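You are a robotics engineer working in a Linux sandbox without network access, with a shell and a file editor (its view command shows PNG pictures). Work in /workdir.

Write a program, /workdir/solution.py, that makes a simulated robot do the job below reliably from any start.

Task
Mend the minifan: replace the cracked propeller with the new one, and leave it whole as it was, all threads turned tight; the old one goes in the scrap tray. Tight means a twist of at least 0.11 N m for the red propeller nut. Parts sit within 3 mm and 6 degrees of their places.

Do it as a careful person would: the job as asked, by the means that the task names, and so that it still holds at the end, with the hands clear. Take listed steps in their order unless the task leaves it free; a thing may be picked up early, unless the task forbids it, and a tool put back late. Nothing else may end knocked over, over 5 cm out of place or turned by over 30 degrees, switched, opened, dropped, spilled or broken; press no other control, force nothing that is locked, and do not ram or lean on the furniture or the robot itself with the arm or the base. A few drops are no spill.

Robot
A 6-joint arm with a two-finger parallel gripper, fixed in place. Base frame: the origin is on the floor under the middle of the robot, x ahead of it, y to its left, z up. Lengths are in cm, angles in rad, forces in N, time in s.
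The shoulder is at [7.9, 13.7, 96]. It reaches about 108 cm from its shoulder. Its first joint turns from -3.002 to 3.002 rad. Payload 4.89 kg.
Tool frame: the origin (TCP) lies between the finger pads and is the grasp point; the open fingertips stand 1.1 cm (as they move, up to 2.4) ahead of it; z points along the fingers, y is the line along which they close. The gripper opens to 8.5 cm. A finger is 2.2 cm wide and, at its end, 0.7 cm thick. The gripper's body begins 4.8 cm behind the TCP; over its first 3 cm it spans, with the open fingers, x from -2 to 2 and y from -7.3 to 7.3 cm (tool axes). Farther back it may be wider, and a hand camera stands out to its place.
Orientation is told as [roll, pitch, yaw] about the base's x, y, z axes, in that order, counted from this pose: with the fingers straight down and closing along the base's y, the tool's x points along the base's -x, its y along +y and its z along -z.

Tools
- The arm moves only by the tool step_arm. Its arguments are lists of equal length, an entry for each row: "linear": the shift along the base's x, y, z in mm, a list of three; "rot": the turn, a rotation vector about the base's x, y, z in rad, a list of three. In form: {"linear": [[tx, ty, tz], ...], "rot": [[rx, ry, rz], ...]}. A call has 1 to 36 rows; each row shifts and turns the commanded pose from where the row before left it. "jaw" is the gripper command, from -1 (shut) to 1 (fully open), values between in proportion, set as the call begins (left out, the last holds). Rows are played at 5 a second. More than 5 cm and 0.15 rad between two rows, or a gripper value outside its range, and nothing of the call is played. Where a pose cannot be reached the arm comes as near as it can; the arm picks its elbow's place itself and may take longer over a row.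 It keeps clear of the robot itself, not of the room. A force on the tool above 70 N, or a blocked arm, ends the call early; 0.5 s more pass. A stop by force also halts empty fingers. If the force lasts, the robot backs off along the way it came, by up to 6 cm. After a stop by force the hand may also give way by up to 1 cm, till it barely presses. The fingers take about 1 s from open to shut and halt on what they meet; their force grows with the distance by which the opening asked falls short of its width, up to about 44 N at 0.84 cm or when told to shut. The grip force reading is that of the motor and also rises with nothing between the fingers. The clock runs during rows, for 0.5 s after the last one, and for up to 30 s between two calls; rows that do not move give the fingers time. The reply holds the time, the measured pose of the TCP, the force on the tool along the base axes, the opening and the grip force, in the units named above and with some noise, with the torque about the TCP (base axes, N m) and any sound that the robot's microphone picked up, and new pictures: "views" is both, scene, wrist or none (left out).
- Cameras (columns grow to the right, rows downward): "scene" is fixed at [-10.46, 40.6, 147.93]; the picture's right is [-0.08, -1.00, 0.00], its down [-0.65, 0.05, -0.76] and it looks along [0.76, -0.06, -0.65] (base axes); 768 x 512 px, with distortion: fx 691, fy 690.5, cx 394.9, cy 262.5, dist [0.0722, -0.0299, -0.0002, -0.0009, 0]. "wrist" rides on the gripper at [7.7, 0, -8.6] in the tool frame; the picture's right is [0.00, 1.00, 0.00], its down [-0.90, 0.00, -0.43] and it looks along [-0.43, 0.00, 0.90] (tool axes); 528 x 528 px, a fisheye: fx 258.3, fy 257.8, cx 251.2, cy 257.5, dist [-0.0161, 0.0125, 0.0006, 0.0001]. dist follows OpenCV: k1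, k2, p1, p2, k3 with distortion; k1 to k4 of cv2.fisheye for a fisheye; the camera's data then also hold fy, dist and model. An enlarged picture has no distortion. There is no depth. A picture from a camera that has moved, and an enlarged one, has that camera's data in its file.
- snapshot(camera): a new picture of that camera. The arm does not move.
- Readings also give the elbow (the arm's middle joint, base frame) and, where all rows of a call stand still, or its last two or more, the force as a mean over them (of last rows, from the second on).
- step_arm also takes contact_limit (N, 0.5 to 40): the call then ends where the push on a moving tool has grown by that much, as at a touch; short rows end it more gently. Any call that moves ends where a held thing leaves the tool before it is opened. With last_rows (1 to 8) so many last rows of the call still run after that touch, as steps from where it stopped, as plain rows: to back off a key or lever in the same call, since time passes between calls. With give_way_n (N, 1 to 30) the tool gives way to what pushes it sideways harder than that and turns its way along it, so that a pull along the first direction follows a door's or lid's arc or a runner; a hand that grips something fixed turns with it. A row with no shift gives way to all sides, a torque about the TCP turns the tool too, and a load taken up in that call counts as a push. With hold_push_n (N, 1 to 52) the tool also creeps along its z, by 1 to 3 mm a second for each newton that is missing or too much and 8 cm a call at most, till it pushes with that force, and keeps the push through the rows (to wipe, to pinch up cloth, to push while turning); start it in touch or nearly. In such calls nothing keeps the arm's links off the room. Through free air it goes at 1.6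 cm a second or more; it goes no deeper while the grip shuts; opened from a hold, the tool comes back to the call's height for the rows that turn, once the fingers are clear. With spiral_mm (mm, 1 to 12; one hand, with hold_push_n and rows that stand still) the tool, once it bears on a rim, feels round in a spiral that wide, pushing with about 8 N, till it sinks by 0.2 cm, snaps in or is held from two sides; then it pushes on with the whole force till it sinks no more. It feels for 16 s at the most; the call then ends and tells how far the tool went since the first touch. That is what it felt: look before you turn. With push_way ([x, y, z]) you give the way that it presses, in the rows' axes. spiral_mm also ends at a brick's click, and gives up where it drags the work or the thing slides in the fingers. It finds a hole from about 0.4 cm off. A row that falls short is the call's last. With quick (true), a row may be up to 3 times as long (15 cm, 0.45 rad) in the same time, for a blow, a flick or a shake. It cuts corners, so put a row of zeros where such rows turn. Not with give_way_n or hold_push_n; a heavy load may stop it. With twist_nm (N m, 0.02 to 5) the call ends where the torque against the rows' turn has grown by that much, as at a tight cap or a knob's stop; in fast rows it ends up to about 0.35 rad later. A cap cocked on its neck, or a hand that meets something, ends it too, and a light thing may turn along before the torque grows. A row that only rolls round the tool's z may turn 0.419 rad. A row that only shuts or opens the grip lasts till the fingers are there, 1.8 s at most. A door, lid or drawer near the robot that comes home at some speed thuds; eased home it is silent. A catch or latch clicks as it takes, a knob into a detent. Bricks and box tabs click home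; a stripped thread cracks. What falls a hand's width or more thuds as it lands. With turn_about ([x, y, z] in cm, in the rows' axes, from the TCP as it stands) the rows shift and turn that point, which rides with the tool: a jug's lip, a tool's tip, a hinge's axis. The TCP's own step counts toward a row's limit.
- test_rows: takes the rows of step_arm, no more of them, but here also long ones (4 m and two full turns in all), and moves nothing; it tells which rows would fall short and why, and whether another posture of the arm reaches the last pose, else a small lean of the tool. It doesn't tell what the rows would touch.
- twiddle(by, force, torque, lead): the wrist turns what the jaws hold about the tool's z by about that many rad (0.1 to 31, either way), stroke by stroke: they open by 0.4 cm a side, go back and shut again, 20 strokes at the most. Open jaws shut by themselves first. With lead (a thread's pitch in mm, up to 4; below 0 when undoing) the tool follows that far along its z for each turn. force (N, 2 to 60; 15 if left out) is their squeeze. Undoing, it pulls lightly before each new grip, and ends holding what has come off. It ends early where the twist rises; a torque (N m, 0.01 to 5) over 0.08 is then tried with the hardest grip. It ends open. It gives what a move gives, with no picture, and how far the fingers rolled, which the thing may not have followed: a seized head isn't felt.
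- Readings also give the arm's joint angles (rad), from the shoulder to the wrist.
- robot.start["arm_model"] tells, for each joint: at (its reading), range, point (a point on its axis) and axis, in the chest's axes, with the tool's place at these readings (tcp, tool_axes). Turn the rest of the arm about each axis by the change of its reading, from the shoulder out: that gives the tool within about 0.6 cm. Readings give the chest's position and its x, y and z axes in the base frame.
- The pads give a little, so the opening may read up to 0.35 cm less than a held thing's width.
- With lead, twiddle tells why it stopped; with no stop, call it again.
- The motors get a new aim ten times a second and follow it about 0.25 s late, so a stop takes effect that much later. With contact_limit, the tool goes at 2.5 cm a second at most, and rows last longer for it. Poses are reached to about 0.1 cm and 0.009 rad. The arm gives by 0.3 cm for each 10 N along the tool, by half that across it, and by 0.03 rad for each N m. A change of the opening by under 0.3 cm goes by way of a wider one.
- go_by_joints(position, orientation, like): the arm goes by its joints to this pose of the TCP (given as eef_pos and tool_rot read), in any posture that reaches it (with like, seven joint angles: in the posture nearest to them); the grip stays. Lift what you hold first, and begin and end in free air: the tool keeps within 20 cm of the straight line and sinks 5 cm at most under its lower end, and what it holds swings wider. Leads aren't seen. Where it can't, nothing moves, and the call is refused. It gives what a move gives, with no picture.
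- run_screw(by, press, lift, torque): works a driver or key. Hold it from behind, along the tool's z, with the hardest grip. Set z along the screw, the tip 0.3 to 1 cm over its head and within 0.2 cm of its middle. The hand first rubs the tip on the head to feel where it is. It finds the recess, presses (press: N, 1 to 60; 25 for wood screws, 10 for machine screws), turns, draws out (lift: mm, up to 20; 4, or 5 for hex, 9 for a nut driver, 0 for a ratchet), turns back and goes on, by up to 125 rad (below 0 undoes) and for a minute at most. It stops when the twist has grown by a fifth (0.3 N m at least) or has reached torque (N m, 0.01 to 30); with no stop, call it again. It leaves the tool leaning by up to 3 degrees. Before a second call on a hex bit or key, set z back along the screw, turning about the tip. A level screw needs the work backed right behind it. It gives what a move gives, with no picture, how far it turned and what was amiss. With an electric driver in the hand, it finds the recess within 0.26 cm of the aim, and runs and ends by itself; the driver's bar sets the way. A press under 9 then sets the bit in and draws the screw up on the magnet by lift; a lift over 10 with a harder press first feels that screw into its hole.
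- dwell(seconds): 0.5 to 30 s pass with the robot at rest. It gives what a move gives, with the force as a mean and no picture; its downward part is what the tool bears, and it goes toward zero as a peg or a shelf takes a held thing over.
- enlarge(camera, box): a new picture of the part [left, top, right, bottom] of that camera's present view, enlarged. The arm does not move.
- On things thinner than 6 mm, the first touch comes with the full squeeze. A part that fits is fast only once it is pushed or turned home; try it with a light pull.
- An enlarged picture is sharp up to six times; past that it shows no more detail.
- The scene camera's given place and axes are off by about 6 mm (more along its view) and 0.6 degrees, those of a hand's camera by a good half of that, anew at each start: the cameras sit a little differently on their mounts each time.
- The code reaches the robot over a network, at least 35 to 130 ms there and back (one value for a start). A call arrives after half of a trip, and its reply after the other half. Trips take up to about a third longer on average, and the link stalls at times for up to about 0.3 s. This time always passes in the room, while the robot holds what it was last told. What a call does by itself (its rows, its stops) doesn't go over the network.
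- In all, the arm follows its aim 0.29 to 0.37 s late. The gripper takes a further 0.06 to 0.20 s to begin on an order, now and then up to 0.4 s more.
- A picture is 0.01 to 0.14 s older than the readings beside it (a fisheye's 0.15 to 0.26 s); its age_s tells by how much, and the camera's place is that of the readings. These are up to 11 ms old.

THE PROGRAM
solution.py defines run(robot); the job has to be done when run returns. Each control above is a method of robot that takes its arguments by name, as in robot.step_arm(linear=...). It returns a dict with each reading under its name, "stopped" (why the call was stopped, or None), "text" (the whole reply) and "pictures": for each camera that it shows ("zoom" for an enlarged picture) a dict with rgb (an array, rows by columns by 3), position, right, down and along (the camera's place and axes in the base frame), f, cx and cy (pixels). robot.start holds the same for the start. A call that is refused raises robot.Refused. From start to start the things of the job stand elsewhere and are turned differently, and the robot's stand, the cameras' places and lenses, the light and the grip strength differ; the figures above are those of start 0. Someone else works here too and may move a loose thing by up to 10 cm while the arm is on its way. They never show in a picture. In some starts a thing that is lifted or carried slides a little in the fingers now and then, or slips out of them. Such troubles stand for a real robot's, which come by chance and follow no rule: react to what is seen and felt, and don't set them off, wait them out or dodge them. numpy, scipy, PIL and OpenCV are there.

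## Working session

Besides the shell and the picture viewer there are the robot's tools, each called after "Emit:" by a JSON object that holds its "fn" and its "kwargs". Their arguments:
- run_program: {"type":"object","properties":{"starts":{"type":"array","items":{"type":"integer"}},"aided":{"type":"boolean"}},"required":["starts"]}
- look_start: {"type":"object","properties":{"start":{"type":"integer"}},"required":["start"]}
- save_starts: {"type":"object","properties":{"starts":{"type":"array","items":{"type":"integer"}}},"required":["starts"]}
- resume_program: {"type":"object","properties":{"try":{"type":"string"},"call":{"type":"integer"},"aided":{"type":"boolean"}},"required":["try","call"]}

Start 0 reads:
t: 0.0
eef_pos: [53.67, 6.93, 107.99]
tool_rot: [0.0, 0.0, 0.0]
wrist_force: [-0.1, 0.6, 1.1]
wrist_torque: [-0.02, 0.04, 0.02]
width: 8.51
grip_force: 0.0
joint angles: [-0.138, -0.058, 0.0, 1.789, 1.731, 1.571, -0.138]
elbow: [3.5, 0.54, 138.4]
chest position: [0.01, 0.01, 96.01]
chest axes: [[1.0, 0.0004, 0.0], [-0.0004, 1.0, 0.0], [0.0, 0.0, 1.0]]
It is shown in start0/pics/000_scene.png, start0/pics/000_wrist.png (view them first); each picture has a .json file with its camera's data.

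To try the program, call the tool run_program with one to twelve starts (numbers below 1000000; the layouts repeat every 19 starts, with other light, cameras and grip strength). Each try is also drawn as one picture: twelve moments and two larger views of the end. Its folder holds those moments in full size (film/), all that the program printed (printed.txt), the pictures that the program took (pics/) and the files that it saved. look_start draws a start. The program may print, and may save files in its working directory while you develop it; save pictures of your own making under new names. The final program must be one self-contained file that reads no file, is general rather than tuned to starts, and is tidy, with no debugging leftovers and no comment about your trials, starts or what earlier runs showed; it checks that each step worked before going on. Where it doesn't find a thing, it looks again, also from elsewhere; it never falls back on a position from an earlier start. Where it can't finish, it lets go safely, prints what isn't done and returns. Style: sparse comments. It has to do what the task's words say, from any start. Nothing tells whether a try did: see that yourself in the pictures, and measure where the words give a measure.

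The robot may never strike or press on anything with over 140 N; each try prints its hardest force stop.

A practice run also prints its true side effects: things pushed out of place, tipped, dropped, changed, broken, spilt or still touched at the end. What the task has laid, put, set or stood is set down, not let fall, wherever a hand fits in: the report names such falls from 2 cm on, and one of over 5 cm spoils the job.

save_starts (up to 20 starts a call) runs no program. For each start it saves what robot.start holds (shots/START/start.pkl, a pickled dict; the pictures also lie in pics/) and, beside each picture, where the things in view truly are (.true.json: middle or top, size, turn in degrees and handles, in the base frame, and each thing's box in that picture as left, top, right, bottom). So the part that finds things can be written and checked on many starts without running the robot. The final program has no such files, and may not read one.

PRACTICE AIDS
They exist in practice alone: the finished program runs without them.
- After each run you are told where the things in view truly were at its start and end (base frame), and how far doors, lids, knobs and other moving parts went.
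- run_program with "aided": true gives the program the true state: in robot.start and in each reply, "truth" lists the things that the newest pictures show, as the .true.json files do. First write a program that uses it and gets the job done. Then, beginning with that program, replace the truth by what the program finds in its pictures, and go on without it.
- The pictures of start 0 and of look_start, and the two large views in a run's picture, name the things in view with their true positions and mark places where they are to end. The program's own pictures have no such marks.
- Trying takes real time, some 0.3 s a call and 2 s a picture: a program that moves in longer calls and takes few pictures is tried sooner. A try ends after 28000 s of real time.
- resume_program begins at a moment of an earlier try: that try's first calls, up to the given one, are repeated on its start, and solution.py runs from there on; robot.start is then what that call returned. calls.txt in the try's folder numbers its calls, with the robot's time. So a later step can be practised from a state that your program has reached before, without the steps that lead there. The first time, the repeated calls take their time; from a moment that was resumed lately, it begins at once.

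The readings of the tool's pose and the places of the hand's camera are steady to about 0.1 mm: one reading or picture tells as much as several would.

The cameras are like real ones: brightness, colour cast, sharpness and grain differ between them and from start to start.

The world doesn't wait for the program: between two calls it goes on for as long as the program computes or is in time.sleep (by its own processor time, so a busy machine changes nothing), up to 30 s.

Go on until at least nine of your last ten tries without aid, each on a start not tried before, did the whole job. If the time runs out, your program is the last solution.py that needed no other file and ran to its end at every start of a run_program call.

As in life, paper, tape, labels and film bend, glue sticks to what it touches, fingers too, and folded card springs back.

```bash
cd /workdir; ls -laR . | head -50; cat start0/pics/*.json; nproc; free -g; python3 -V; pip list 2>/dev/null
```

```text
.:
total 16
drwxr-xr-x  4 agent agent 4096 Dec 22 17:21 .
drwxr-xr-x 22 root  root  4096 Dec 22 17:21 ..
drwxr-xr-x  2 agent agent 4096 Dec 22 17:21 pics
drwxr-xr-x  3 agent agent 4096 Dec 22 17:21 start0

./pics:
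total 8
drwxr-xr-x 2 agent agent 4096 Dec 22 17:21 .
drwxr-xr-x 4 agent agent 4096 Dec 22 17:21 ..

./start0:
total 12
drwxr-xr-x 3 agent agent 4096 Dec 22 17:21 .
drwxr-xr-x 4 agent agent 4096 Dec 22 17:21 ..
drwxr-xr-x 2 agent agent 4096 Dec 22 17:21 pics

./start0/pics:
total 896
drwxr-xr-x 2 agent agent   4096 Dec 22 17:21 .
drwxr-xr-x 3 agent agent   4096 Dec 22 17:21 ..
-rw-r--r-- 1 agent agent    277 Jan  1  1970 000_scene.json
-rw-r--r-- 1 agent agent 529686 Jan  1  1970 000_scene.png
-rw-r--r-- 1 agent agent    269 Jan  1  1970 000_wrist.json
-rw-r--r-- 1 agent agent 368540 Jan  1  1970 000_wrist.png
{"position": [-10.46, 40.6, 147.93], "right": [-0.0797, -0.9968, 0.0], "down": [-0.6457, 0.0516, -0.7618], "along": [0.7594, -0.0607, -0.6478], "f": 691.0, "cx": 394.9, "cy": 262.5, "fy": 690.5, "dist": [0.0722, -0.0299, -0.0002, -0.0009, 0], "model": "radial", "age_s": 0.021}{"position": [45.95, 6.93, 116.71], "right": [-0.0022, 1.0, -0.0002], "down": [0.9022, 0.0021, 0.4312], "along": [0.4312, 0.0007, -0.9022], "f": 258.3, "cx": 251.2, "cy": 257.5, "fy": 257.8, "dist": [-0.0161, 0.0125, 0.0006, 0.0001], "model": "fisheye", "age_s": 0.241}2
               total        used        free      shared  buff/cache   available
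Mem:               3           0           3           0           0           3
Swap:              0           0           0
Python 3.13.15
```

View /workdir/start0/pics/000_scene.png

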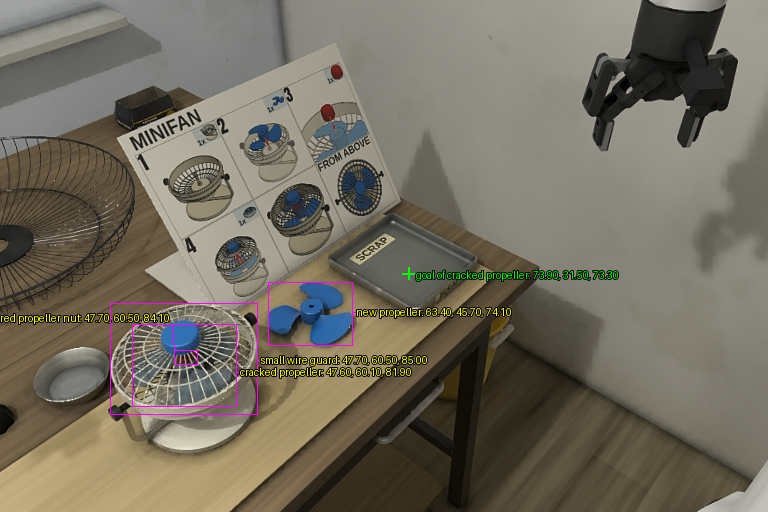

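View /workdir/start0/pics/000_wrist.png

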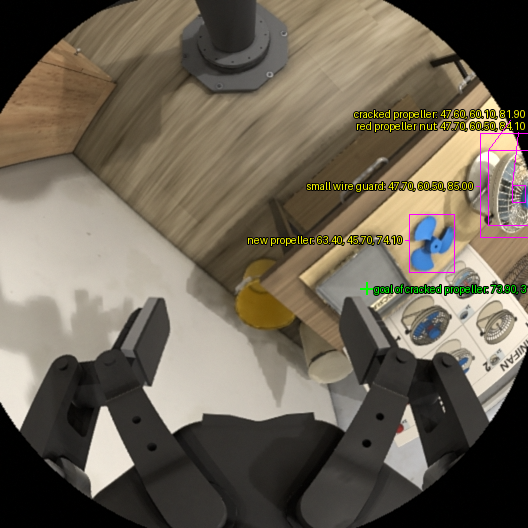

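Emit:
{"fn": "save_starts", "kwargs": {"starts": [0,1,2,3,4,5,6,7,8,9,10,11,12,13,14,15,16,17,18]}}

```text
shots/0: start.pkl, pics/000_scene.true.json, pics/000_wrist.true.json
shots/1: start.pkl, pics/000_scene.true.json, pics/000_wrist.true.json
shots/2: start.pkl, pics/000_scene.true.json, pics/000_wrist.true.json
shots/3: start.pkl, pics/000_scene.true.json, pics/000_wrist.true.json
shots/4: start.pkl, pics/000_scene.true.json, pics/000_wrist.true.json
shots/5: start.pkl, pics/000_scene.true.json, pics/000_wrist.true.json
shots/6: start.pkl, pics/000_scene.true.json, pics/000_wrist.true.json
shots/7: start.pkl, pics/000_scene.true.json, pics/000_wrist.true.json
shots/8: start.pkl, pics/000_scene.true.json, pics/000_wrist.true.json
shots/9: start.pkl, pics/000_scene.true.json, pics/000_wrist.true.json
shots/10: start.pkl, pics/000_scene.true.json, pics/000_wrist.true.json
shots/11: start.pkl, pics/000_scene.true.json, pics/000_wrist.true.json
shots/12: start.pkl, pics/000_scene.true.json, pics/000_wrist.true.json
shots/13: start.pkl, pics/000_scene.true.json, pics/000_wrist.true.json
shots/14: start.pkl, pics/000_scene.true.json, pics/000_wrist.true.json
shots/15: start.pkl, pics/000_scene.true.json, pics/000_wrist.true.json
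shots/16: start.pkl, pics/000_scene.true.json, pics/000_wrist.true.json
shots/17: start.pkl, pics/000_scene.true.json, pics/000_wrist.true.json
shots/18: start.pkl, pics/000_scene.true.json, pics/000_wrist.true.json
```

```bash
cd /workdir; ls -R shots | head -40; ls pics | head; python3 -c "
import numpy, scipy, cv2, PIL; print(numpy.__version__, scipy.__version__, cv2.__version__, PIL.__version__)"; python3 -c "import matplotlib"
```

```text
shots:
0
1
10
11
12
13
14
15
16
17
18
2
3
4
5
6
7
8
9

shots/0:
pics
start.pkl

shots/0/pics:
000_scene.json
000_scene.png
000_scene.true.json
000_wrist.json
000_wrist.png
000_wrist.true.json

shots/1:
pics
start.pkl

shots/1/pics:
000_scene.json
000_scene.png
2.3.5 1.16.1 4.12.0 12.3.0Traceback (most recent call last):
  File "<string>", line 1, in <module>
    import matplotlib
ModuleNotFoundError: No module named 'matplotlib'
```

```bash
cd /workdir; cat shots/0/pics/000_scene.true.json; echo; python3 -c "
import pickle, json
d=pickle.load(open('shots/0/start.pkl','rb'))
for k,v in d.items():
    if k=='pictures':
        for c,p in v.items(): print(c,{a:(b if a!='rgb' else b.shape) for a,b in p.items()})
    else: print(k,v)
for s in range(19):
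    d=pickle.load(open(f'shots/{s}/start.pkl','rb'))
    print(s,d['eef_pos'],d['tool_rot'],d['pictures']['scene']['position'],d['pictures']['scene']['along'], d['arm_model']['joints'][0] if 'joints' in d['arm_model'] else '')
"
python3 -c "
from PIL import Image
for g in range(4):
    W=Image.new('RGB',(768*2,512*3))
    for i in range(6):
        s=g*6+i
        if s<19: W.paste(Image.open(f'shots/{s}/pics/000_scene.png'),(768*(i%2),512*(i//2)))
    W.save(f'/tmp/m{g}.png')
"
```

```text
{"time_s": 0.0, "things": [{"name": "new propeller", "centre": [63.4, 45.7, 74.1], "size": [12.7, 12.5, 2.4], "yaw": -34.0, "tilt": 0, "foot_top_z": [72.9, 75.3], "box": [268, 282, 352, 345]}, {"name": "red propeller nut", "centre": [47.7, 60.5, 84.1], "size": [2.6, 2.6, 1.9], "yaw": -45.0, "tilt": 0, "foot_top_z": [83.1, 85.0], "box": [174, 350, 197, 364]}, {"name": "small wire guard", "centre": [47.7, 60.5, 85.0], "size": [17.0, 17.0, 4.4], "yaw": -45.0, "tilt": 0, "foot_top_z": [82.8, 87.2], "box": [110, 303, 257, 414]}, {"name": "cracked propeller", "centre": [47.6, 60.1, 81.9], "size": [12.7, 12.5, 2.4], "yaw": -45.0, "tilt": 0, "foot_top_z": [80.7, 83.1], "box": [132, 324, 236, 406]}, {"name": "scrap tray", "top": [73.9, 31.5, 73.3], "size": [15.9, 18.4], "yaw": -45.0}]}
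stopped None
text t: 0.0
eef_pos: [53.67, 6.93, 107.99]
tool_rot: [0.0, 0.0, 0.0]
wrist_force: [-0.1, 0.6, 1.1]
wrist_torque: [-0.02, 0.04, 0.02]
width: 8.51
grip_force: 0.0
joint angles: [-0.138, -0.058, 0.0, 1.789, 1.731, 1.571, -0.138]
elbow: [3.5, 0.54, 138.4]
chest position: [0.01, 0.01, 96.01]
chest axes: [[1.0, 0.0004, 0.0], [-0.0004, 1.0, 0.0], [0.0, 0.0, 1.0]]
t 0.0
eef_pos [53.67, 6.93, 107.99]
tool_rot [0.0, 0.0, 0.0]
wrist_force [-0.1, 0.6, 1.1]
wrist_torque [-0.02, 0.04, 0.02]
width 8.51
grip_force 0.0
joint angles [-0.138, -0.058, 0.0, 1.789, 1.731, 1.571, -0.138]
elbow [3.5, 0.54, 138.4]
chest position [0.01, 0.01, 96.01]
chest axes [[1.0, 0.0004, 0.0], [-0.0004, 1.0, 0.0], [0.0, 0.0, 1.0]]
scene {'position': array([-10.46,  40.6 , 147.93]), 'right': array([-0.0797, -0.9968,  0.    ]), 'down': array([-0.6457,  0.0516, -0.7618]), 'along': array([ 0.7594, -0.0607, -0.6478]), 'f': 691.0, 'cx': 394.9, 'cy': 262.5, 'fy': 690.5, 'dist': array([ 0.0722, -0.0299, -0.0002, -0.0009,  0.    ]), 'model': 'radial', 'age_s': 0.021, 'rgb': (512, 768, 3)}
wrist {'position': array([ 45.95,   6.93, 116.71]), 'right': array([-2.2e-03,  1.0e+00, -2.0e-04]), 'down': array([0.9022, 0.0021, 0.4312]), 'along': array([ 4.312e-01,  7.000e-04, -9.022e-01]), 'f': 258.3, 'cx': 251.2, 'cy': 257.5, 'fy': 257.8, 'dist': array([-0.0161,  0.0125,  0.0006,  0.0001]), 'model': 'fisheye', 'age_s': 0.241, 'rgb': (528, 528, 3)}
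arm_model {'at': [-0.13806, -0.0576, 0.0, 1.78844, 1.73119, 1.57045, -0.1384], 'range': [[-2.96706, 2.96706], [-1.65806, 1.95477], [0.0, 0.0], [0.03491, 2.86234], [-1.15192, 4.76475], [-2.96706, 2.96706], [-3.05433, 3.05433]], 'point': [[6.0, 0.0, 0.0], [7.9, 13.67, 0.0], [7.9, 13.67, 0.0], [3.68, 1.03, 42.43], [42.01, -4.3, 36.18], [43.75, 8.28, 36.18], [53.66, 6.91, 26.18]], 'axis': [[0.0, 0.0, 1.0], [0.1377, 0.9905, 0.0], [0.0, 0.0, 0.0], [0.1377, 0.9905, 0.0], [-0.1377, -0.9905, 0.0], [-0.9905, 0.1377, -0.0004], [0.0004, 0.0003, -1.0]], 'slides': [False, False, False, False, False, False, False], 'tcp': [53.67, 6.91, 11.98], 'tool_axes': [[-1.0, -0.0003, -0.0004], [-0.0003, 1.0, 0.0003], [0.0004, 0.0003, -1.0]]}
0 [53.67, 6.93, 107.99] [0.0, 0.0, 0.0] [-10.46  40.6  147.93] [ 0.7594 -0.0607 -0.6478] 
1 [11.35, 48.93, 105.37] [0.0, 0.0, 0.0] [ 65.57  -4.38 163.72] [-0.1508  0.6184 -0.7713] 
2 [20.27, 53.11, 101.31] [0.0, 0.0, 0.0] [ 85.94 -14.38 152.23] [-0.2408  0.6865 -0.6861] 
3 [52.94, 18.42, 104.58] [0.0, 0.0, 0.0] [ 82.65 -23.11 139.  ] [-0.1603  0.8361 -0.5247] 
4 [26.0, 42.8, 110.01] [0.0, 0.0, 0.0] [ 59.82 -52.61 173.74] [ 0.0078  0.7388 -0.6739] 
5 [9.32, 47.81, 102.65] [0.0, 0.0, 0.0] [ 69.04 -16.05 158.02] [-0.171   0.6728 -0.7198] 
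6 [41.9, 41.77, 105.09] [0.0, 0.0, 0.0] [ 76.66 -10.25 159.46] [-0.1745  0.6005 -0.7803] 
7 [5.32, 49.24, 110.6] [0.0, 0.0, 0.0] [ 65.95 -28.67 139.29] [-0.1946  0.8203 -0.5379] 
8 [34.51, 32.14, 103.59] [0.0, 0.0, 0.0] [-11.37  66.71 138.4 ] [ 0.8227 -0.2288 -0.5204] 
9 [58.58, 6.04, 111.34] [0.0, -0.002, 0.0] [ -6.58  62.19 142.15] [ 0.7851 -0.2637 -0.5604] 
10 [26.85, 36.7, 107.16] [0.0, 0.0, 0.0] [-10.73  57.66 154.26] [ 0.7476 -0.0342 -0.6633] 
11 [56.03, 0.93, 105.4] [0.0, 0.0, 0.0] [ -3.31  57.27 155.31] [ 0.6771 -0.2156 -0.7036] 
12 [41.89, 47.48, 103.49] [0.0, 0.0, 0.0] [ 78.82   3.69 159.46] [-0.1176  0.608  -0.7852] 
13 [25.52, 34.94, 102.06] [0.0, -0.002, 0.002] [ 84.28 -29.27 146.91] [-0.2274  0.7532 -0.6172] 
14 [40.3, 22.15, 102.28] [0.0, 0.0, 0.0] [ 82.14 -23.95 141.3 ] [-0.2466  0.7878 -0.5644] 
15 [38.2, 39.16, 106.68] [0.0, 0.0, 0.0] [ 73.64 -19.18 143.77] [-0.0848  0.8088 -0.5819] 
16 [14.68, 57.53, 103.06] [0.0, 0.0, 0.0] [ 72.49 -13.37 153.42] [-0.1672  0.6892 -0.705 ] 
17 [35.17, 41.65, 110.24] [0.0, 0.0, 0.0] [ 74.93  -9.53 154.56] [-0.1216  0.7063 -0.6974] 
18 [36.31, 31.2, 106.84] [0.0, 0.0, 0.001] [ 92.19  -8.96 152.85] [-0.3317  0.6553 -0.6786] 
```

View /tmp/m0.png

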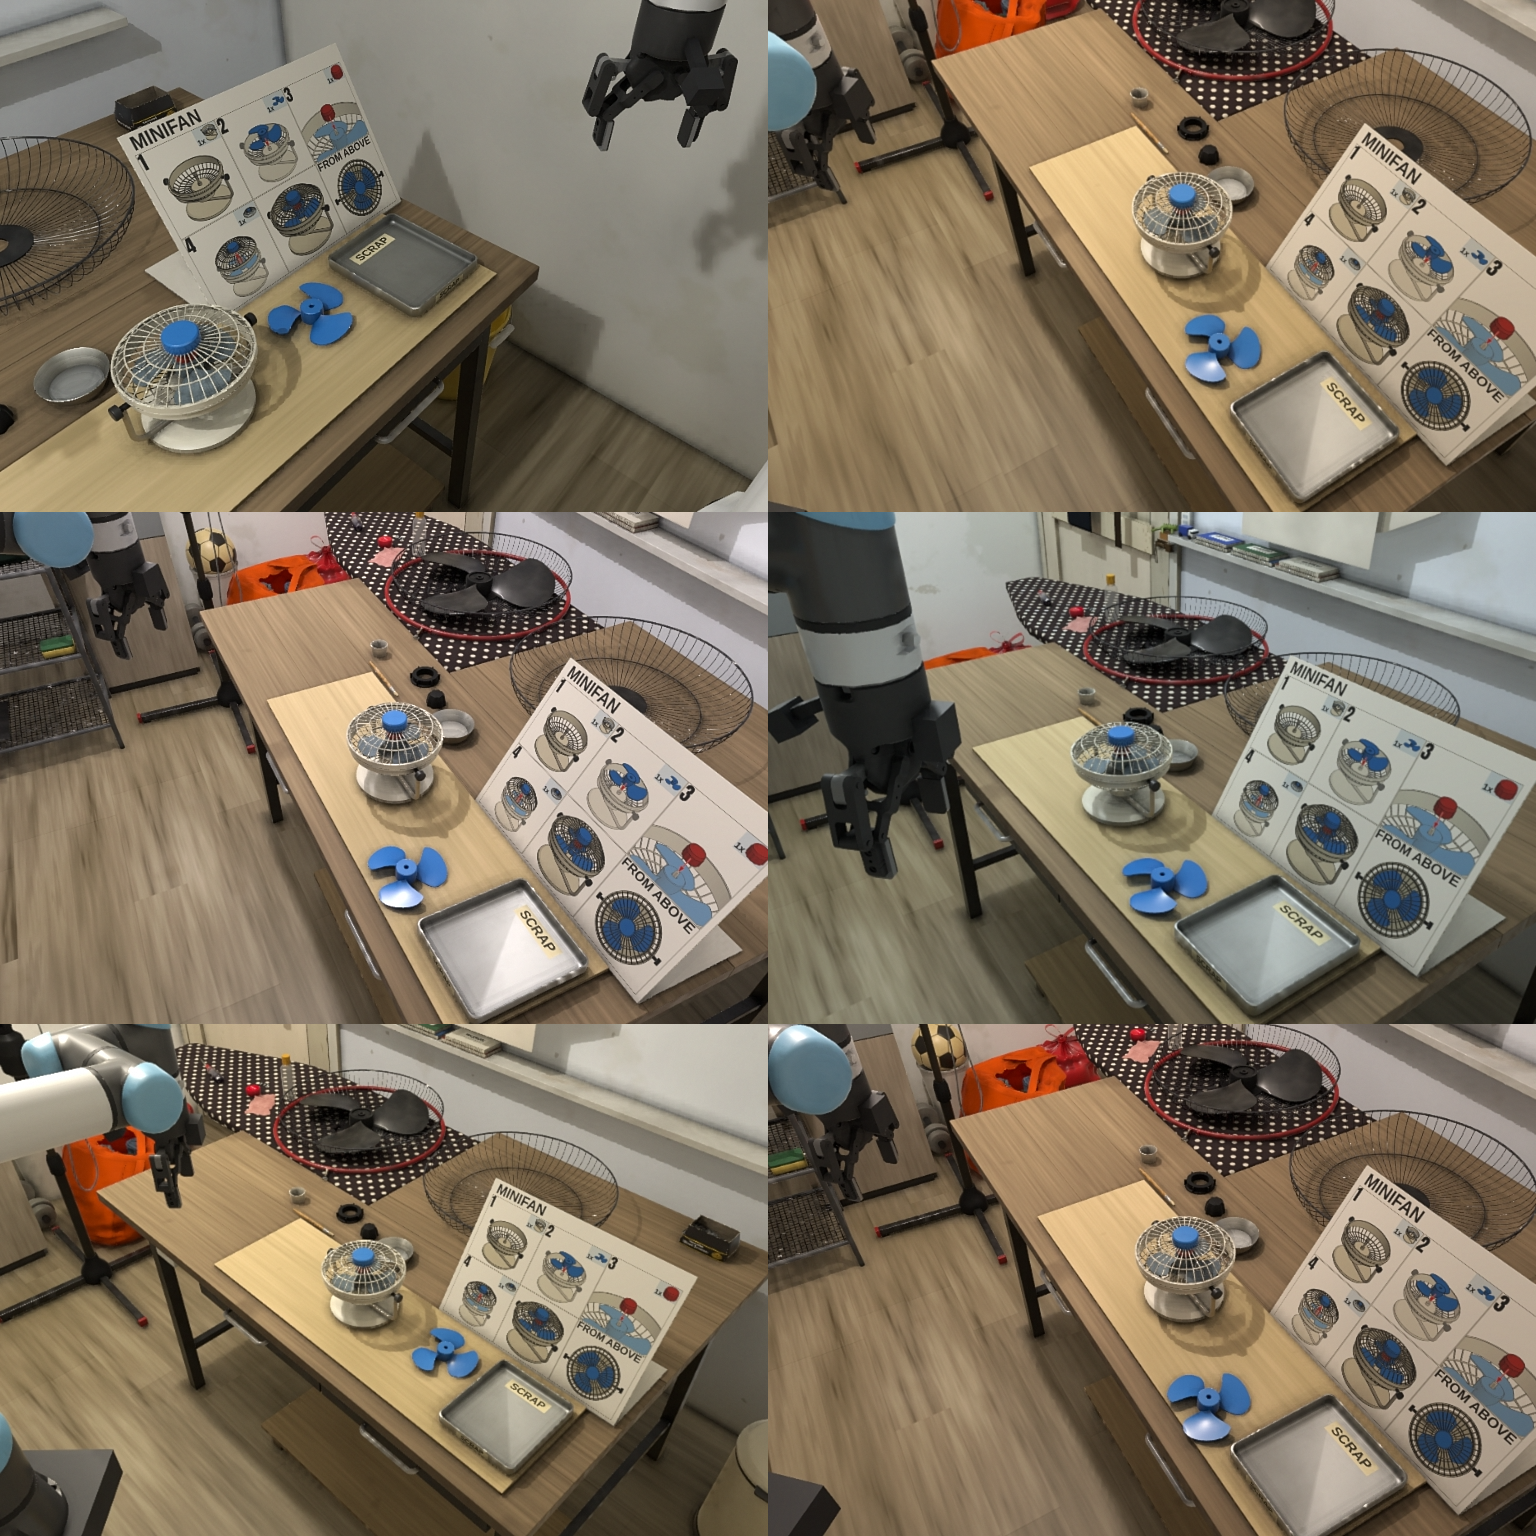

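```bash
cd /workdir; python3 -c "
import pickle, json
for s in range(19):
    t=json.load(open(f'shots/{s}/pics/000_scene.true.json'))['things']
    d=pickle.load(open(f'shots/{s}/start.pkl','rb'))
    print(s,d['chest position'],d['joint angles'])
    for x in t: print('   ',x['name'],x.get('centre',x.get('top')),x['size'],x['yaw'],x.get('foot_top_z'))
"
```

```text
0 [0.01, 0.01, 96.01] [-0.138, -0.058, 0.0, 1.789, 1.731, 1.571, -0.138]
    new propeller [63.4, 45.7, 74.1] [12.7, 12.5, 2.4] -34.0 [72.9, 75.3]
    red propeller nut [47.7, 60.5, 84.1] [2.6, 2.6, 1.9] -45.0 [83.1, 85.0]
    small wire guard [47.7, 60.5, 85.0] [17.0, 17.0, 4.4] -45.0 [82.8, 87.2]
    cracked propeller [47.6, 60.1, 81.9] [12.7, 12.5, 2.4] -45.0 [80.7, 83.1]
    scrap tray [73.9, 31.5, 73.3] [15.9, 18.4] -45.0 None
1 [-0.01, -0.01, 96.01] [1.187, -0.019, 0.0, 1.82, 1.801, 1.571, 1.187]
    new propeller [62.0, 52.0, 74.1] [12.7, 12.5, 2.4] 116.0 [72.9, 75.3]
    red propeller nut [51.3, 71.1, 84.1] [2.6, 2.6, 1.9] -45.0 [83.1, 85.0]
    small wire guard [51.3, 71.1, 85.0] [17.0, 17.0, 4.4] -45.0 [82.8, 87.2]
    cracked propeller [51.2, 70.7, 81.9] [12.7, 12.5, 2.4] -45.0 [80.7, 83.1]
    scrap tray [77.4, 42.1, 73.3] [15.9, 18.4] -45.0 None
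2 [-0.01, -0.01, 96.0] [1.063, 0.147, 0.0, 1.751, 1.897, 1.571, 1.063]
    new propeller [67.7, 43.3, 74.1] [12.7, 12.5, 2.4] 141.0 [72.9, 75.3]
    red propeller nut [58.3, 64.0, 84.1] [2.6, 2.6, 1.9] -45.0 [83.1, 85.0]
    small wire guard [58.3, 64.0, 85.0] [17.0, 17.0, 4.4] -45.0 [82.8, 87.2]
    cracked propeller [58.3, 63.6, 81.9] [12.7, 12.5, 2.4] -45.0 [80.7, 83.1]
    scrap tray [84.5, 35.0, 73.3] [15.9, 18.4] -45.0 None
3 [0.01, -0.02, 95.98] [0.105, 0.016, 0.0, 1.806, 1.822, 1.571, 0.105]
    new propeller [69.1, 51.1, 74.1] [12.7, 12.5, 2.4] 127.0 [72.9, 75.3]
    red propeller nut [58.3, 71.1, 84.1] [2.6, 2.6, 1.9] -45.0 [83.1, 85.0]
    small wire guard [58.3, 71.1, 85.0] [17.0, 17.0, 4.4] -45.0 [82.8, 87.2]
    cracked propeller [58.3, 70.7, 81.9] [12.7, 12.5, 2.4] -45.0 [80.7, 83.1]
    scrap tray [84.5, 42.1, 73.3] [15.9, 18.4] -45.0 None
4 [-0.0, 0.0, 96.0] [0.846, -0.087, 0.0, 1.763, 1.676, 1.571, 0.846]
    new propeller [70.9, 39.0, 74.1] [12.7, 12.5, 2.4] -55.0 [72.9, 75.3]
    red propeller nut [54.8, 53.4, 84.1] [2.6, 2.6, 1.9] -45.0 [83.1, 85.0]
    small wire guard [54.8, 53.4, 85.0] [17.0, 17.0, 4.4] -45.0 [82.8, 87.2]
    cracked propeller [54.7, 53.0, 81.9] [12.7, 12.5, 2.4] -45.0 [80.7, 83.1]
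    scrap tray [81.0, 24.4, 73.3] [15.9, 18.4] -45.0 None
5 [0.01, -0.02, 95.99] [1.218, -0.033, 0.0, 1.906, 1.871, 1.571, 1.218]
    new propeller [60.5, 42.0, 74.1] [12.7, 12.5, 2.4] 142.0 [72.9, 75.3]
    red propeller nut [51.3, 64.0, 84.1] [2.6, 2.6, 1.9] -45.0 [83.1, 85.0]
    small wire guard [51.3, 64.0, 85.0] [17.0, 17.0, 4.4] -45.0 [82.8, 87.2]
    cracked propeller [51.2, 63.6, 81.9] [12.7, 12.5, 2.4] -45.0 [80.7, 83.1]
    scrap tray [77.4, 35.0, 73.3] [15.9, 18.4] -45.0 None
6 [0.02, 0.01, 95.99] [0.614, 0.124, 0.0, 1.676, 1.799, 1.571, 0.614]
    new propeller [61.9, 38.9, 74.1] [12.7, 12.5, 2.4] 155.0 [72.9, 75.3]
    red propeller nut [51.3, 56.9, 84.1] [2.6, 2.6, 1.9] -45.0 [83.1, 85.0]
    small wire guard [51.3, 56.9, 85.0] [17.0, 17.0, 4.4] -45.0 [82.8, 87.2]
    cracked propeller [51.2, 56.5, 81.9] [12.7, 12.5, 2.4] -45.0 [80.7, 83.1]
    scrap tray [77.4, 27.9, 73.3] [15.9, 18.4] -45.0 None
    desk minifan [51.3, 56.9, 78.4] [20.8, 17.0, 11.1] -45.0 [72.9, 84.0]
    repair board [54.8, 50.5, 72.4] [82.0, 25.0, 0.9] -45.0 [72.0, 72.9]
7 [-0.0, 0.01, 95.99] [1.309, -0.038, 0.0, 1.703, 1.665, 1.571, 1.309]
    new propeller [58.6, 49.1, 74.1] [12.7, 12.5, 2.4] -45.0 [72.9, 75.3]
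    red propeller nut [44.2, 64.0, 84.1] [2.6, 2.6, 1.9] -45.0 [83.1, 85.0]
    small wire guard [44.2, 64.0, 85.0] [17.0, 17.0, 4.4] -45.0 [82.8, 87.2]
    cracked propeller [44.1, 63.6, 81.9] [12.7, 12.5, 2.4] -45.0 [80.7, 83.1]
    scrap tray [70.4, 35.0, 73.3] [15.9, 18.4] -45.0 None
8 [-0.0, 0.0, 95.98] [0.527, -0.168, 0.0, 1.998, 1.831, 1.571, 0.527]
    new propeller [66.4, 49.9, 74.1] [12.7, 12.5, 2.4] -55.0 [72.9, 75.3]
    red propeller nut [58.3, 71.1, 84.1] [2.6, 2.6, 1.9] -45.0 [83.1, 85.0]
    small wire guard [58.3, 71.1, 85.0] [17.0, 17.0, 4.4] -45.0 [82.8, 87.2]
    cracked propeller [58.3, 70.7, 81.9] [12.7, 12.5, 2.4] -45.0 [80.7, 83.1]
    scrap tray [84.5, 42.1, 73.3] [15.9, 18.4] -45.0 None
9 [0.02, 0.01, 96.01] [-0.143, 0.049, 0.0, 1.597, 1.648, 1.571, -0.143]
    new propeller [76.3, 52.7, 74.1] [12.7, 12.5, 2.4] -45.0 [72.9, 75.3]
    red propeller nut [61.8, 67.6, 84.1] [2.6, 2.6, 1.9] -45.0 [83.1, 85.0]
    small wire guard [61.8, 67.6, 85.0] [17.0, 17.0, 4.4] -45.0 [82.8, 87.2]
    cracked propeller [61.8, 67.2, 81.9] [12.7, 12.5, 2.4] -45.0 [80.7, 83.1]
    scrap tray [88.0, 38.6, 73.3] [15.9, 18.4] -45.0 None
10 [0.02, -0.0, 95.99] [0.731, -0.206, 0.0, 1.937, 1.731, 1.571, 0.731]
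    new propeller [64.8, 63.1, 74.1] [12.7, 12.5, 2.4] 29.0 [72.9, 75.3]
    red propeller nut [51.3, 78.1, 84.1] [2.6, 2.6, 1.9] -45.0 [83.1, 85.0]
    small wire guard [51.3, 78.1, 85.0] [17.0, 17.0, 4.4] -45.0 [82.8, 87.2]
    cracked propeller [51.2, 77.8, 81.9] [12.7, 12.5, 2.4] -45.0 [80.7, 83.1]
    scrap tray [77.4, 49.1, 73.3] [15.9, 18.4] -45.0 None
11 [-0.0, -0.0, 95.99] [-0.253, 0.002, 0.0, 1.799, 1.799, 1.571, -0.251]
    new propeller [69.2, 52.7, 74.1] [12.7, 12.5, 2.4] -45.0 [72.9, 75.3]
    red propeller nut [54.8, 67.5, 84.1] [2.6, 2.6, 1.9] -45.0 [83.1, 85.0]
    small wire guard [54.8, 67.5, 85.0] [17.0, 17.0, 4.4] -45.0 [82.8, 87.2]
    cracked propeller [54.7, 67.2, 81.9] [12.7, 12.5, 2.4] -45.0 [80.7, 83.1]
    scrap tray [81.0, 38.5, 73.3] [15.9, 18.4] -45.0 None
12 [-0.02, 0.02, 95.99] [0.696, 0.237, 0.0, 1.581, 1.819, 1.571, 0.696]
    new propeller [70.3, 55.0, 74.1] [12.7, 12.5, 2.4] 122.0 [72.9, 75.3]
    red propeller nut [58.3, 71.1, 84.1] [2.6, 2.6, 1.9] -45.0 [83.1, 85.0]
    small wire guard [58.3, 71.1, 85.0] [17.0, 17.0, 4.4] -45.0 [82.8, 87.2]
    cracked propeller [58.2, 70.7, 81.9] [12.7, 12.5, 2.4] -45.0 [80.7, 83.1]
    scrap tray [84.5, 42.1, 73.3] [15.9, 18.4] -45.0 None
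    desk minifan [58.3, 71.1, 78.4] [20.8, 17.0, 11.1] -45.0 [72.9, 84.0]
    repair board [61.8, 64.7, 72.4] [82.0, 25.0, 0.9] -45.0 [72.0, 72.9]
13 [0.0, -0.0, 96.0] [0.719, -0.236, 0.0, 2.093, 1.859, 1.571, 0.717]
    new propeller [71.2, 41.7, 74.1] [12.7, 12.5, 2.4] -25.0 [72.9, 75.3]
    red propeller nut [58.3, 56.9, 84.1] [2.6, 2.6, 1.9] -45.0 [83.1, 85.0]
    small wire guard [58.3, 56.9, 85.0] [17.0, 17.0, 4.4] -45.0 [82.8, 87.2]
    cracked propeller [58.3, 56.6, 81.9] [12.7, 12.5, 2.4] -45.0 [80.7, 83.1]
    scrap tray [84.5, 28.0, 73.3] [15.9, 18.4] -45.0 None
14 [-0.0, 0.01, 95.98] [0.239, -0.215, 0.0, 2.07, 1.857, 1.571, 0.239]
    new propeller [65.7, 49.1, 74.1] [12.7, 12.5, 2.4] -45.0 [72.9, 75.3]
    red propeller nut [51.3, 64.0, 84.1] [2.6, 2.6, 1.9] -45.0 [83.1, 85.0]
    small wire guard [51.3, 64.0, 85.0] [17.0, 17.0, 4.4] -45.0 [82.8, 87.2]
    cracked propeller [51.2, 63.6, 81.9] [12.7, 12.5, 2.4] -45.0 [80.7, 83.1]
    scrap tray [77.4, 35.0, 73.3] [15.9, 18.4] -45.0 None
15 [-0.0, 0.0, 95.99] [0.614, 0.01, 0.0, 1.756, 1.766, 1.571, 0.614]
    new propeller [72.8, 56.2, 74.1] [12.7, 12.5, 2.4] -45.0 [72.9, 75.3]
    red propeller nut [58.3, 71.1, 84.1] [2.6, 2.6, 1.9] -45.0 [83.1, 85.0]
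    small wire guard [58.3, 71.1, 85.0] [17.0, 17.0, 4.4] -45.0 [82.8, 87.2]
    cracked propeller [58.3, 70.7, 81.9] [12.7, 12.5, 2.4] -45.0 [80.7, 83.1]
    scrap tray [84.5, 42.1, 73.3] [15.9, 18.4] -45.0 None
16 [0.01, -0.02, 96.0] [1.189, 0.209, 0.0, 1.628, 1.838, 1.571, 1.189]
    new propeller [65.7, 49.1, 74.1] [12.7, 12.5, 2.4] -45.0 [72.9, 75.3]
    red propeller nut [51.3, 64.0, 84.1] [2.6, 2.6, 1.9] -45.0 [83.1, 85.0]
    small wire guard [51.3, 64.0, 85.0] [17.0, 17.0, 4.4] -45.0 [82.8, 87.2]
    cracked propeller [51.2, 63.6, 81.9] [12.7, 12.5, 2.4] -45.0 [80.7, 83.1]
    scrap tray [77.4, 35.0, 73.3] [15.9, 18.4] -45.0 None
17 [-0.0, -0.0, 96.01] [0.693, 0.0, 0.0, 1.674, 1.674, 1.571, 0.693]
    new propeller [72.8, 56.2, 74.1] [12.7, 12.5, 2.4] -45.0 [72.9, 75.3]
    red propeller nut [58.3, 71.1, 84.1] [2.6, 2.6, 1.9] -45.0 [83.1, 85.0]
    small wire guard [58.3, 71.1, 85.0] [17.0, 17.0, 4.4] -45.0 [82.8, 87.2]
    cracked propeller [58.3, 70.7, 81.9] [12.7, 12.5, 2.4] -45.0 [80.7, 83.1]
    scrap tray [84.5, 42.1, 73.3] [15.9, 18.4] -45.0 None
18 [-0.02, -0.0, 96.01] [0.487, -0.171, 0.0, 1.916, 1.747, 1.571, 0.487]
    new propeller [72.8, 56.2, 74.1] [12.7, 12.5, 2.4] -45.0 [72.9, 75.3]
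    red propeller nut [58.3, 71.1, 84.1] [2.6, 2.6, 1.9] -45.0 [83.1, 85.0]
    small wire guard [58.3, 71.1, 85.0] [17.0, 17.0, 4.4] -45.0 [82.8, 87.2]
    cracked propeller [58.3, 70.7, 81.9] [12.7, 12.5, 2.4] -45.0 [80.7, 83.1]
    scrap tray [84.5, 42.1, 73.3] [15.9, 18.4] -45.0 None
```

View /tmp/m1.png

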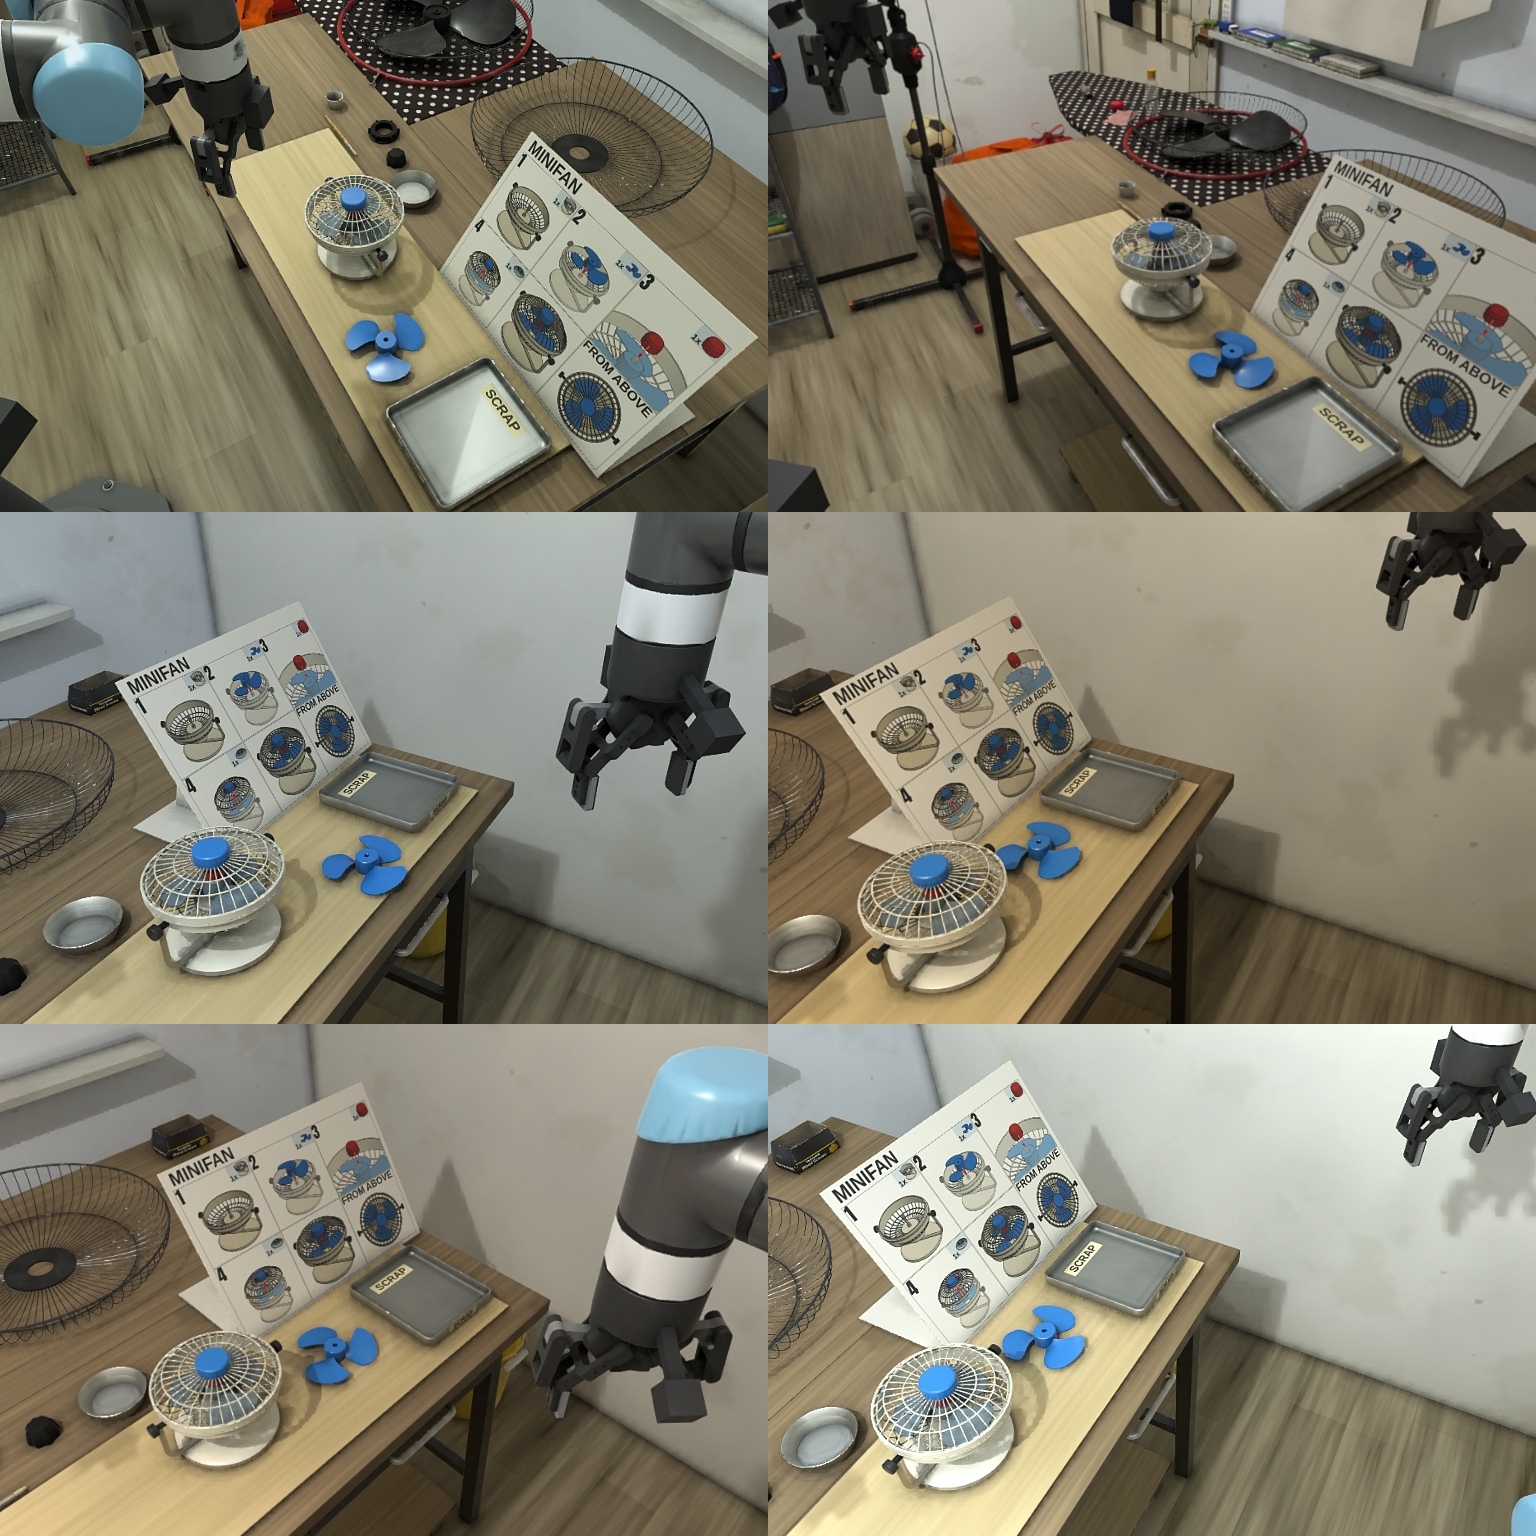

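View /tmp/m2.png

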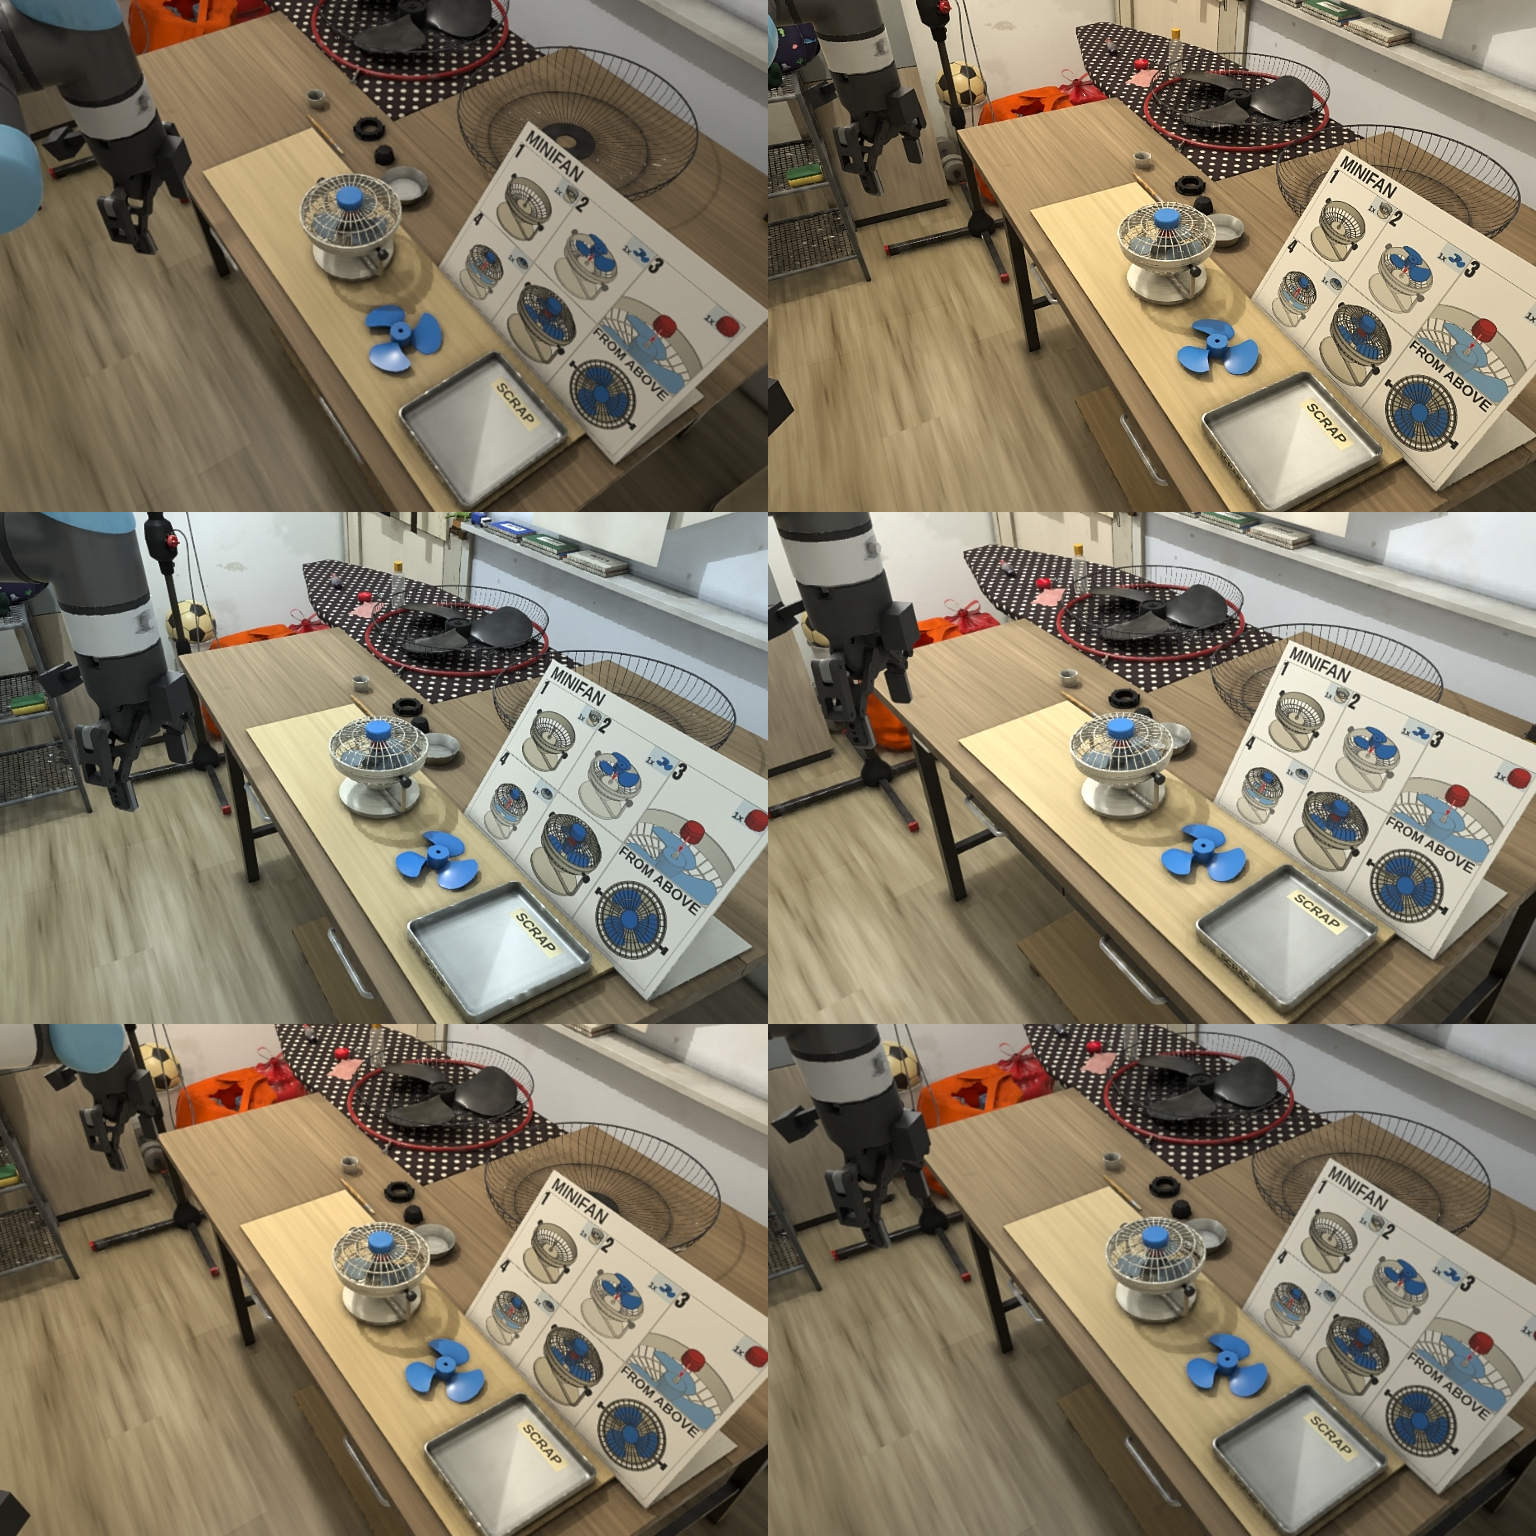

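```bash
cd /workdir; mkdir -p dev; cat > dev/base.py <<'EOF'
import numpy as np, cv2, pickle
from scipy.spatial.transform import Rotation as Rot

class Arm:
    def __init__(s, robot):
        s.r = robot
        s.last = robot.start
        s.p = np.array(s.last['eef_pos'], float)
        s.R = Rot.from_euler('xyz', s.last['tool_rot'])
        s.n = 0
    def sync(s):
        s.p = np.array(s.last['eef_pos'], float)
        s.R = Rot.from_euler('xyz', s.last['tool_rot'])
    def show(s, tag=''):
        l = s.last
        print(tag, 't', l['t'], 'p', l['eef_pos'], 'r', l['tool_rot'], 'F', l['wrist_force'], 'T', l['wrist_torque'], 'w', l['width'], 'g', l['grip_force'], 'j6', l['joint angles'][-1], 'stop', l['stopped'], [x for x in l['text'].split('\n') if not x.split(':')[0] in ('t','eef_pos','tool_rot','wrist_force','wrist_torque','width','grip_force','joint angles','elbow','chest position','chest axes')])
    def go(s, p=None, rpy=None, step=4.5, rstep=0.14, still=0, **kw):
        p = s.p if p is None else np.array(p, float)
        R = s.R if rpy is None else Rot.from_euler('xyz', rpy)
        d = p - s.p
        w = (R * s.R.inv()).as_rotvec()
        n = int(max(1, np.ceil(np.linalg.norm(d) / step), np.ceil(np.linalg.norm(w) / rstep)))
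        rows = [(d * 10 / n, w / n)] * n + [(np.zeros(3), np.zeros(3))] * still
        while rows:
            c, rows = rows[:36], rows[36:]
            s.last = s.r.step_arm(linear=[list(map(float, a)) for a, b in c], rot=[list(map(float, b)) for a, b in c], **kw)
            if s.last['stopped']:
                s.sync(); s.show('go'); return s.last
        s.p, s.R = p, R
        s.show('go')
        return s.last
    def jaw(s, w, rows=1, **kw):
        j = float(np.clip(w / 8.5 * 2 - 1, -1, 1))
        s.last = s.r.step_arm(linear=[[0, 0, 0]] * rows, rot=[[0, 0, 0]] * rows, jaw=j, **kw)
        s.show('jaw')
        return s.last
    def keep(s, name, rep):
        pickle.dump(rep, open(name + '.pkl', 'wb'))
        return rep
    def snap(s, name, cam='wrist'):
        return s.keep(name, s.r.snapshot(camera=cam))
    def zoom(s, name, box, cam='wrist'):
        return s.keep(name, s.r.enlarge(camera=cam, box=box))

def truth(rep, name):
    for t in rep['truth']['things'] if isinstance(rep['truth'], dict) else rep['truth']:
        if t['name'] == name:
            return t
EOF
cat > dev/e1.py <<'EOF'
def run(robot):
    a = Arm(robot)
    print(robot.start['truth'])
    a.zoom('card', [110, 30, 410, 310], 'scene')
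    a.zoom('card3', [280, 50, 390, 170], 'scene')
    a.zoom('fan', [100, 290, 270, 460], 'scene')
    g = np.array(truth(robot.start, 'small wire guard')['centre'])
    n = np.array(truth(robot.start, 'new propeller')['centre'])
    y = np.pi / 4
    a.go([g[0], g[1], 105], [0, 0, y], still=2)
    r = a.snap('w1'); print(r['text']); print(r.get('truth'))
    a.go([g[0], g[1], 93], [0, 0, y], still=2)
    a.snap('w2')
    r = a.zoom('w2z', [130, 130, 380, 380]); print(r['text'], {k: v for k, v in r['pictures']['zoom'].items() if k != 'rgb'})
    a.go([g[0] + 5.4, g[1] + 5.4, 93], [0, 0, y], still=2)
    a.snap('w3')
    a.zoom('w3z', [130, 30, 380, 280])
    a.go([n[0], n[1], 100], [0, 0, y], still=2)
    a.snap('w4')
    a.zoom('w4z', [100, 260, 400, 500])
    a.go([n[0], n[1], 80], [0, 0, y], still=2)
    a.snap('w5')
    a.zoom('w5z', [130, 130, 380, 380])
    a.go([n[0] + 5.0, n[1] + 5.0, 82], [0, 0, y], still=2)
    a.snap('w6')
    a.zoom('w6z', [200, 100, 300, 200])
    a.go([n[0], n[1], 100], [0, 0, y], still=2)
EOF
cat dev/base.py dev/e1.py > solution.py
```

```text
(no output)
```

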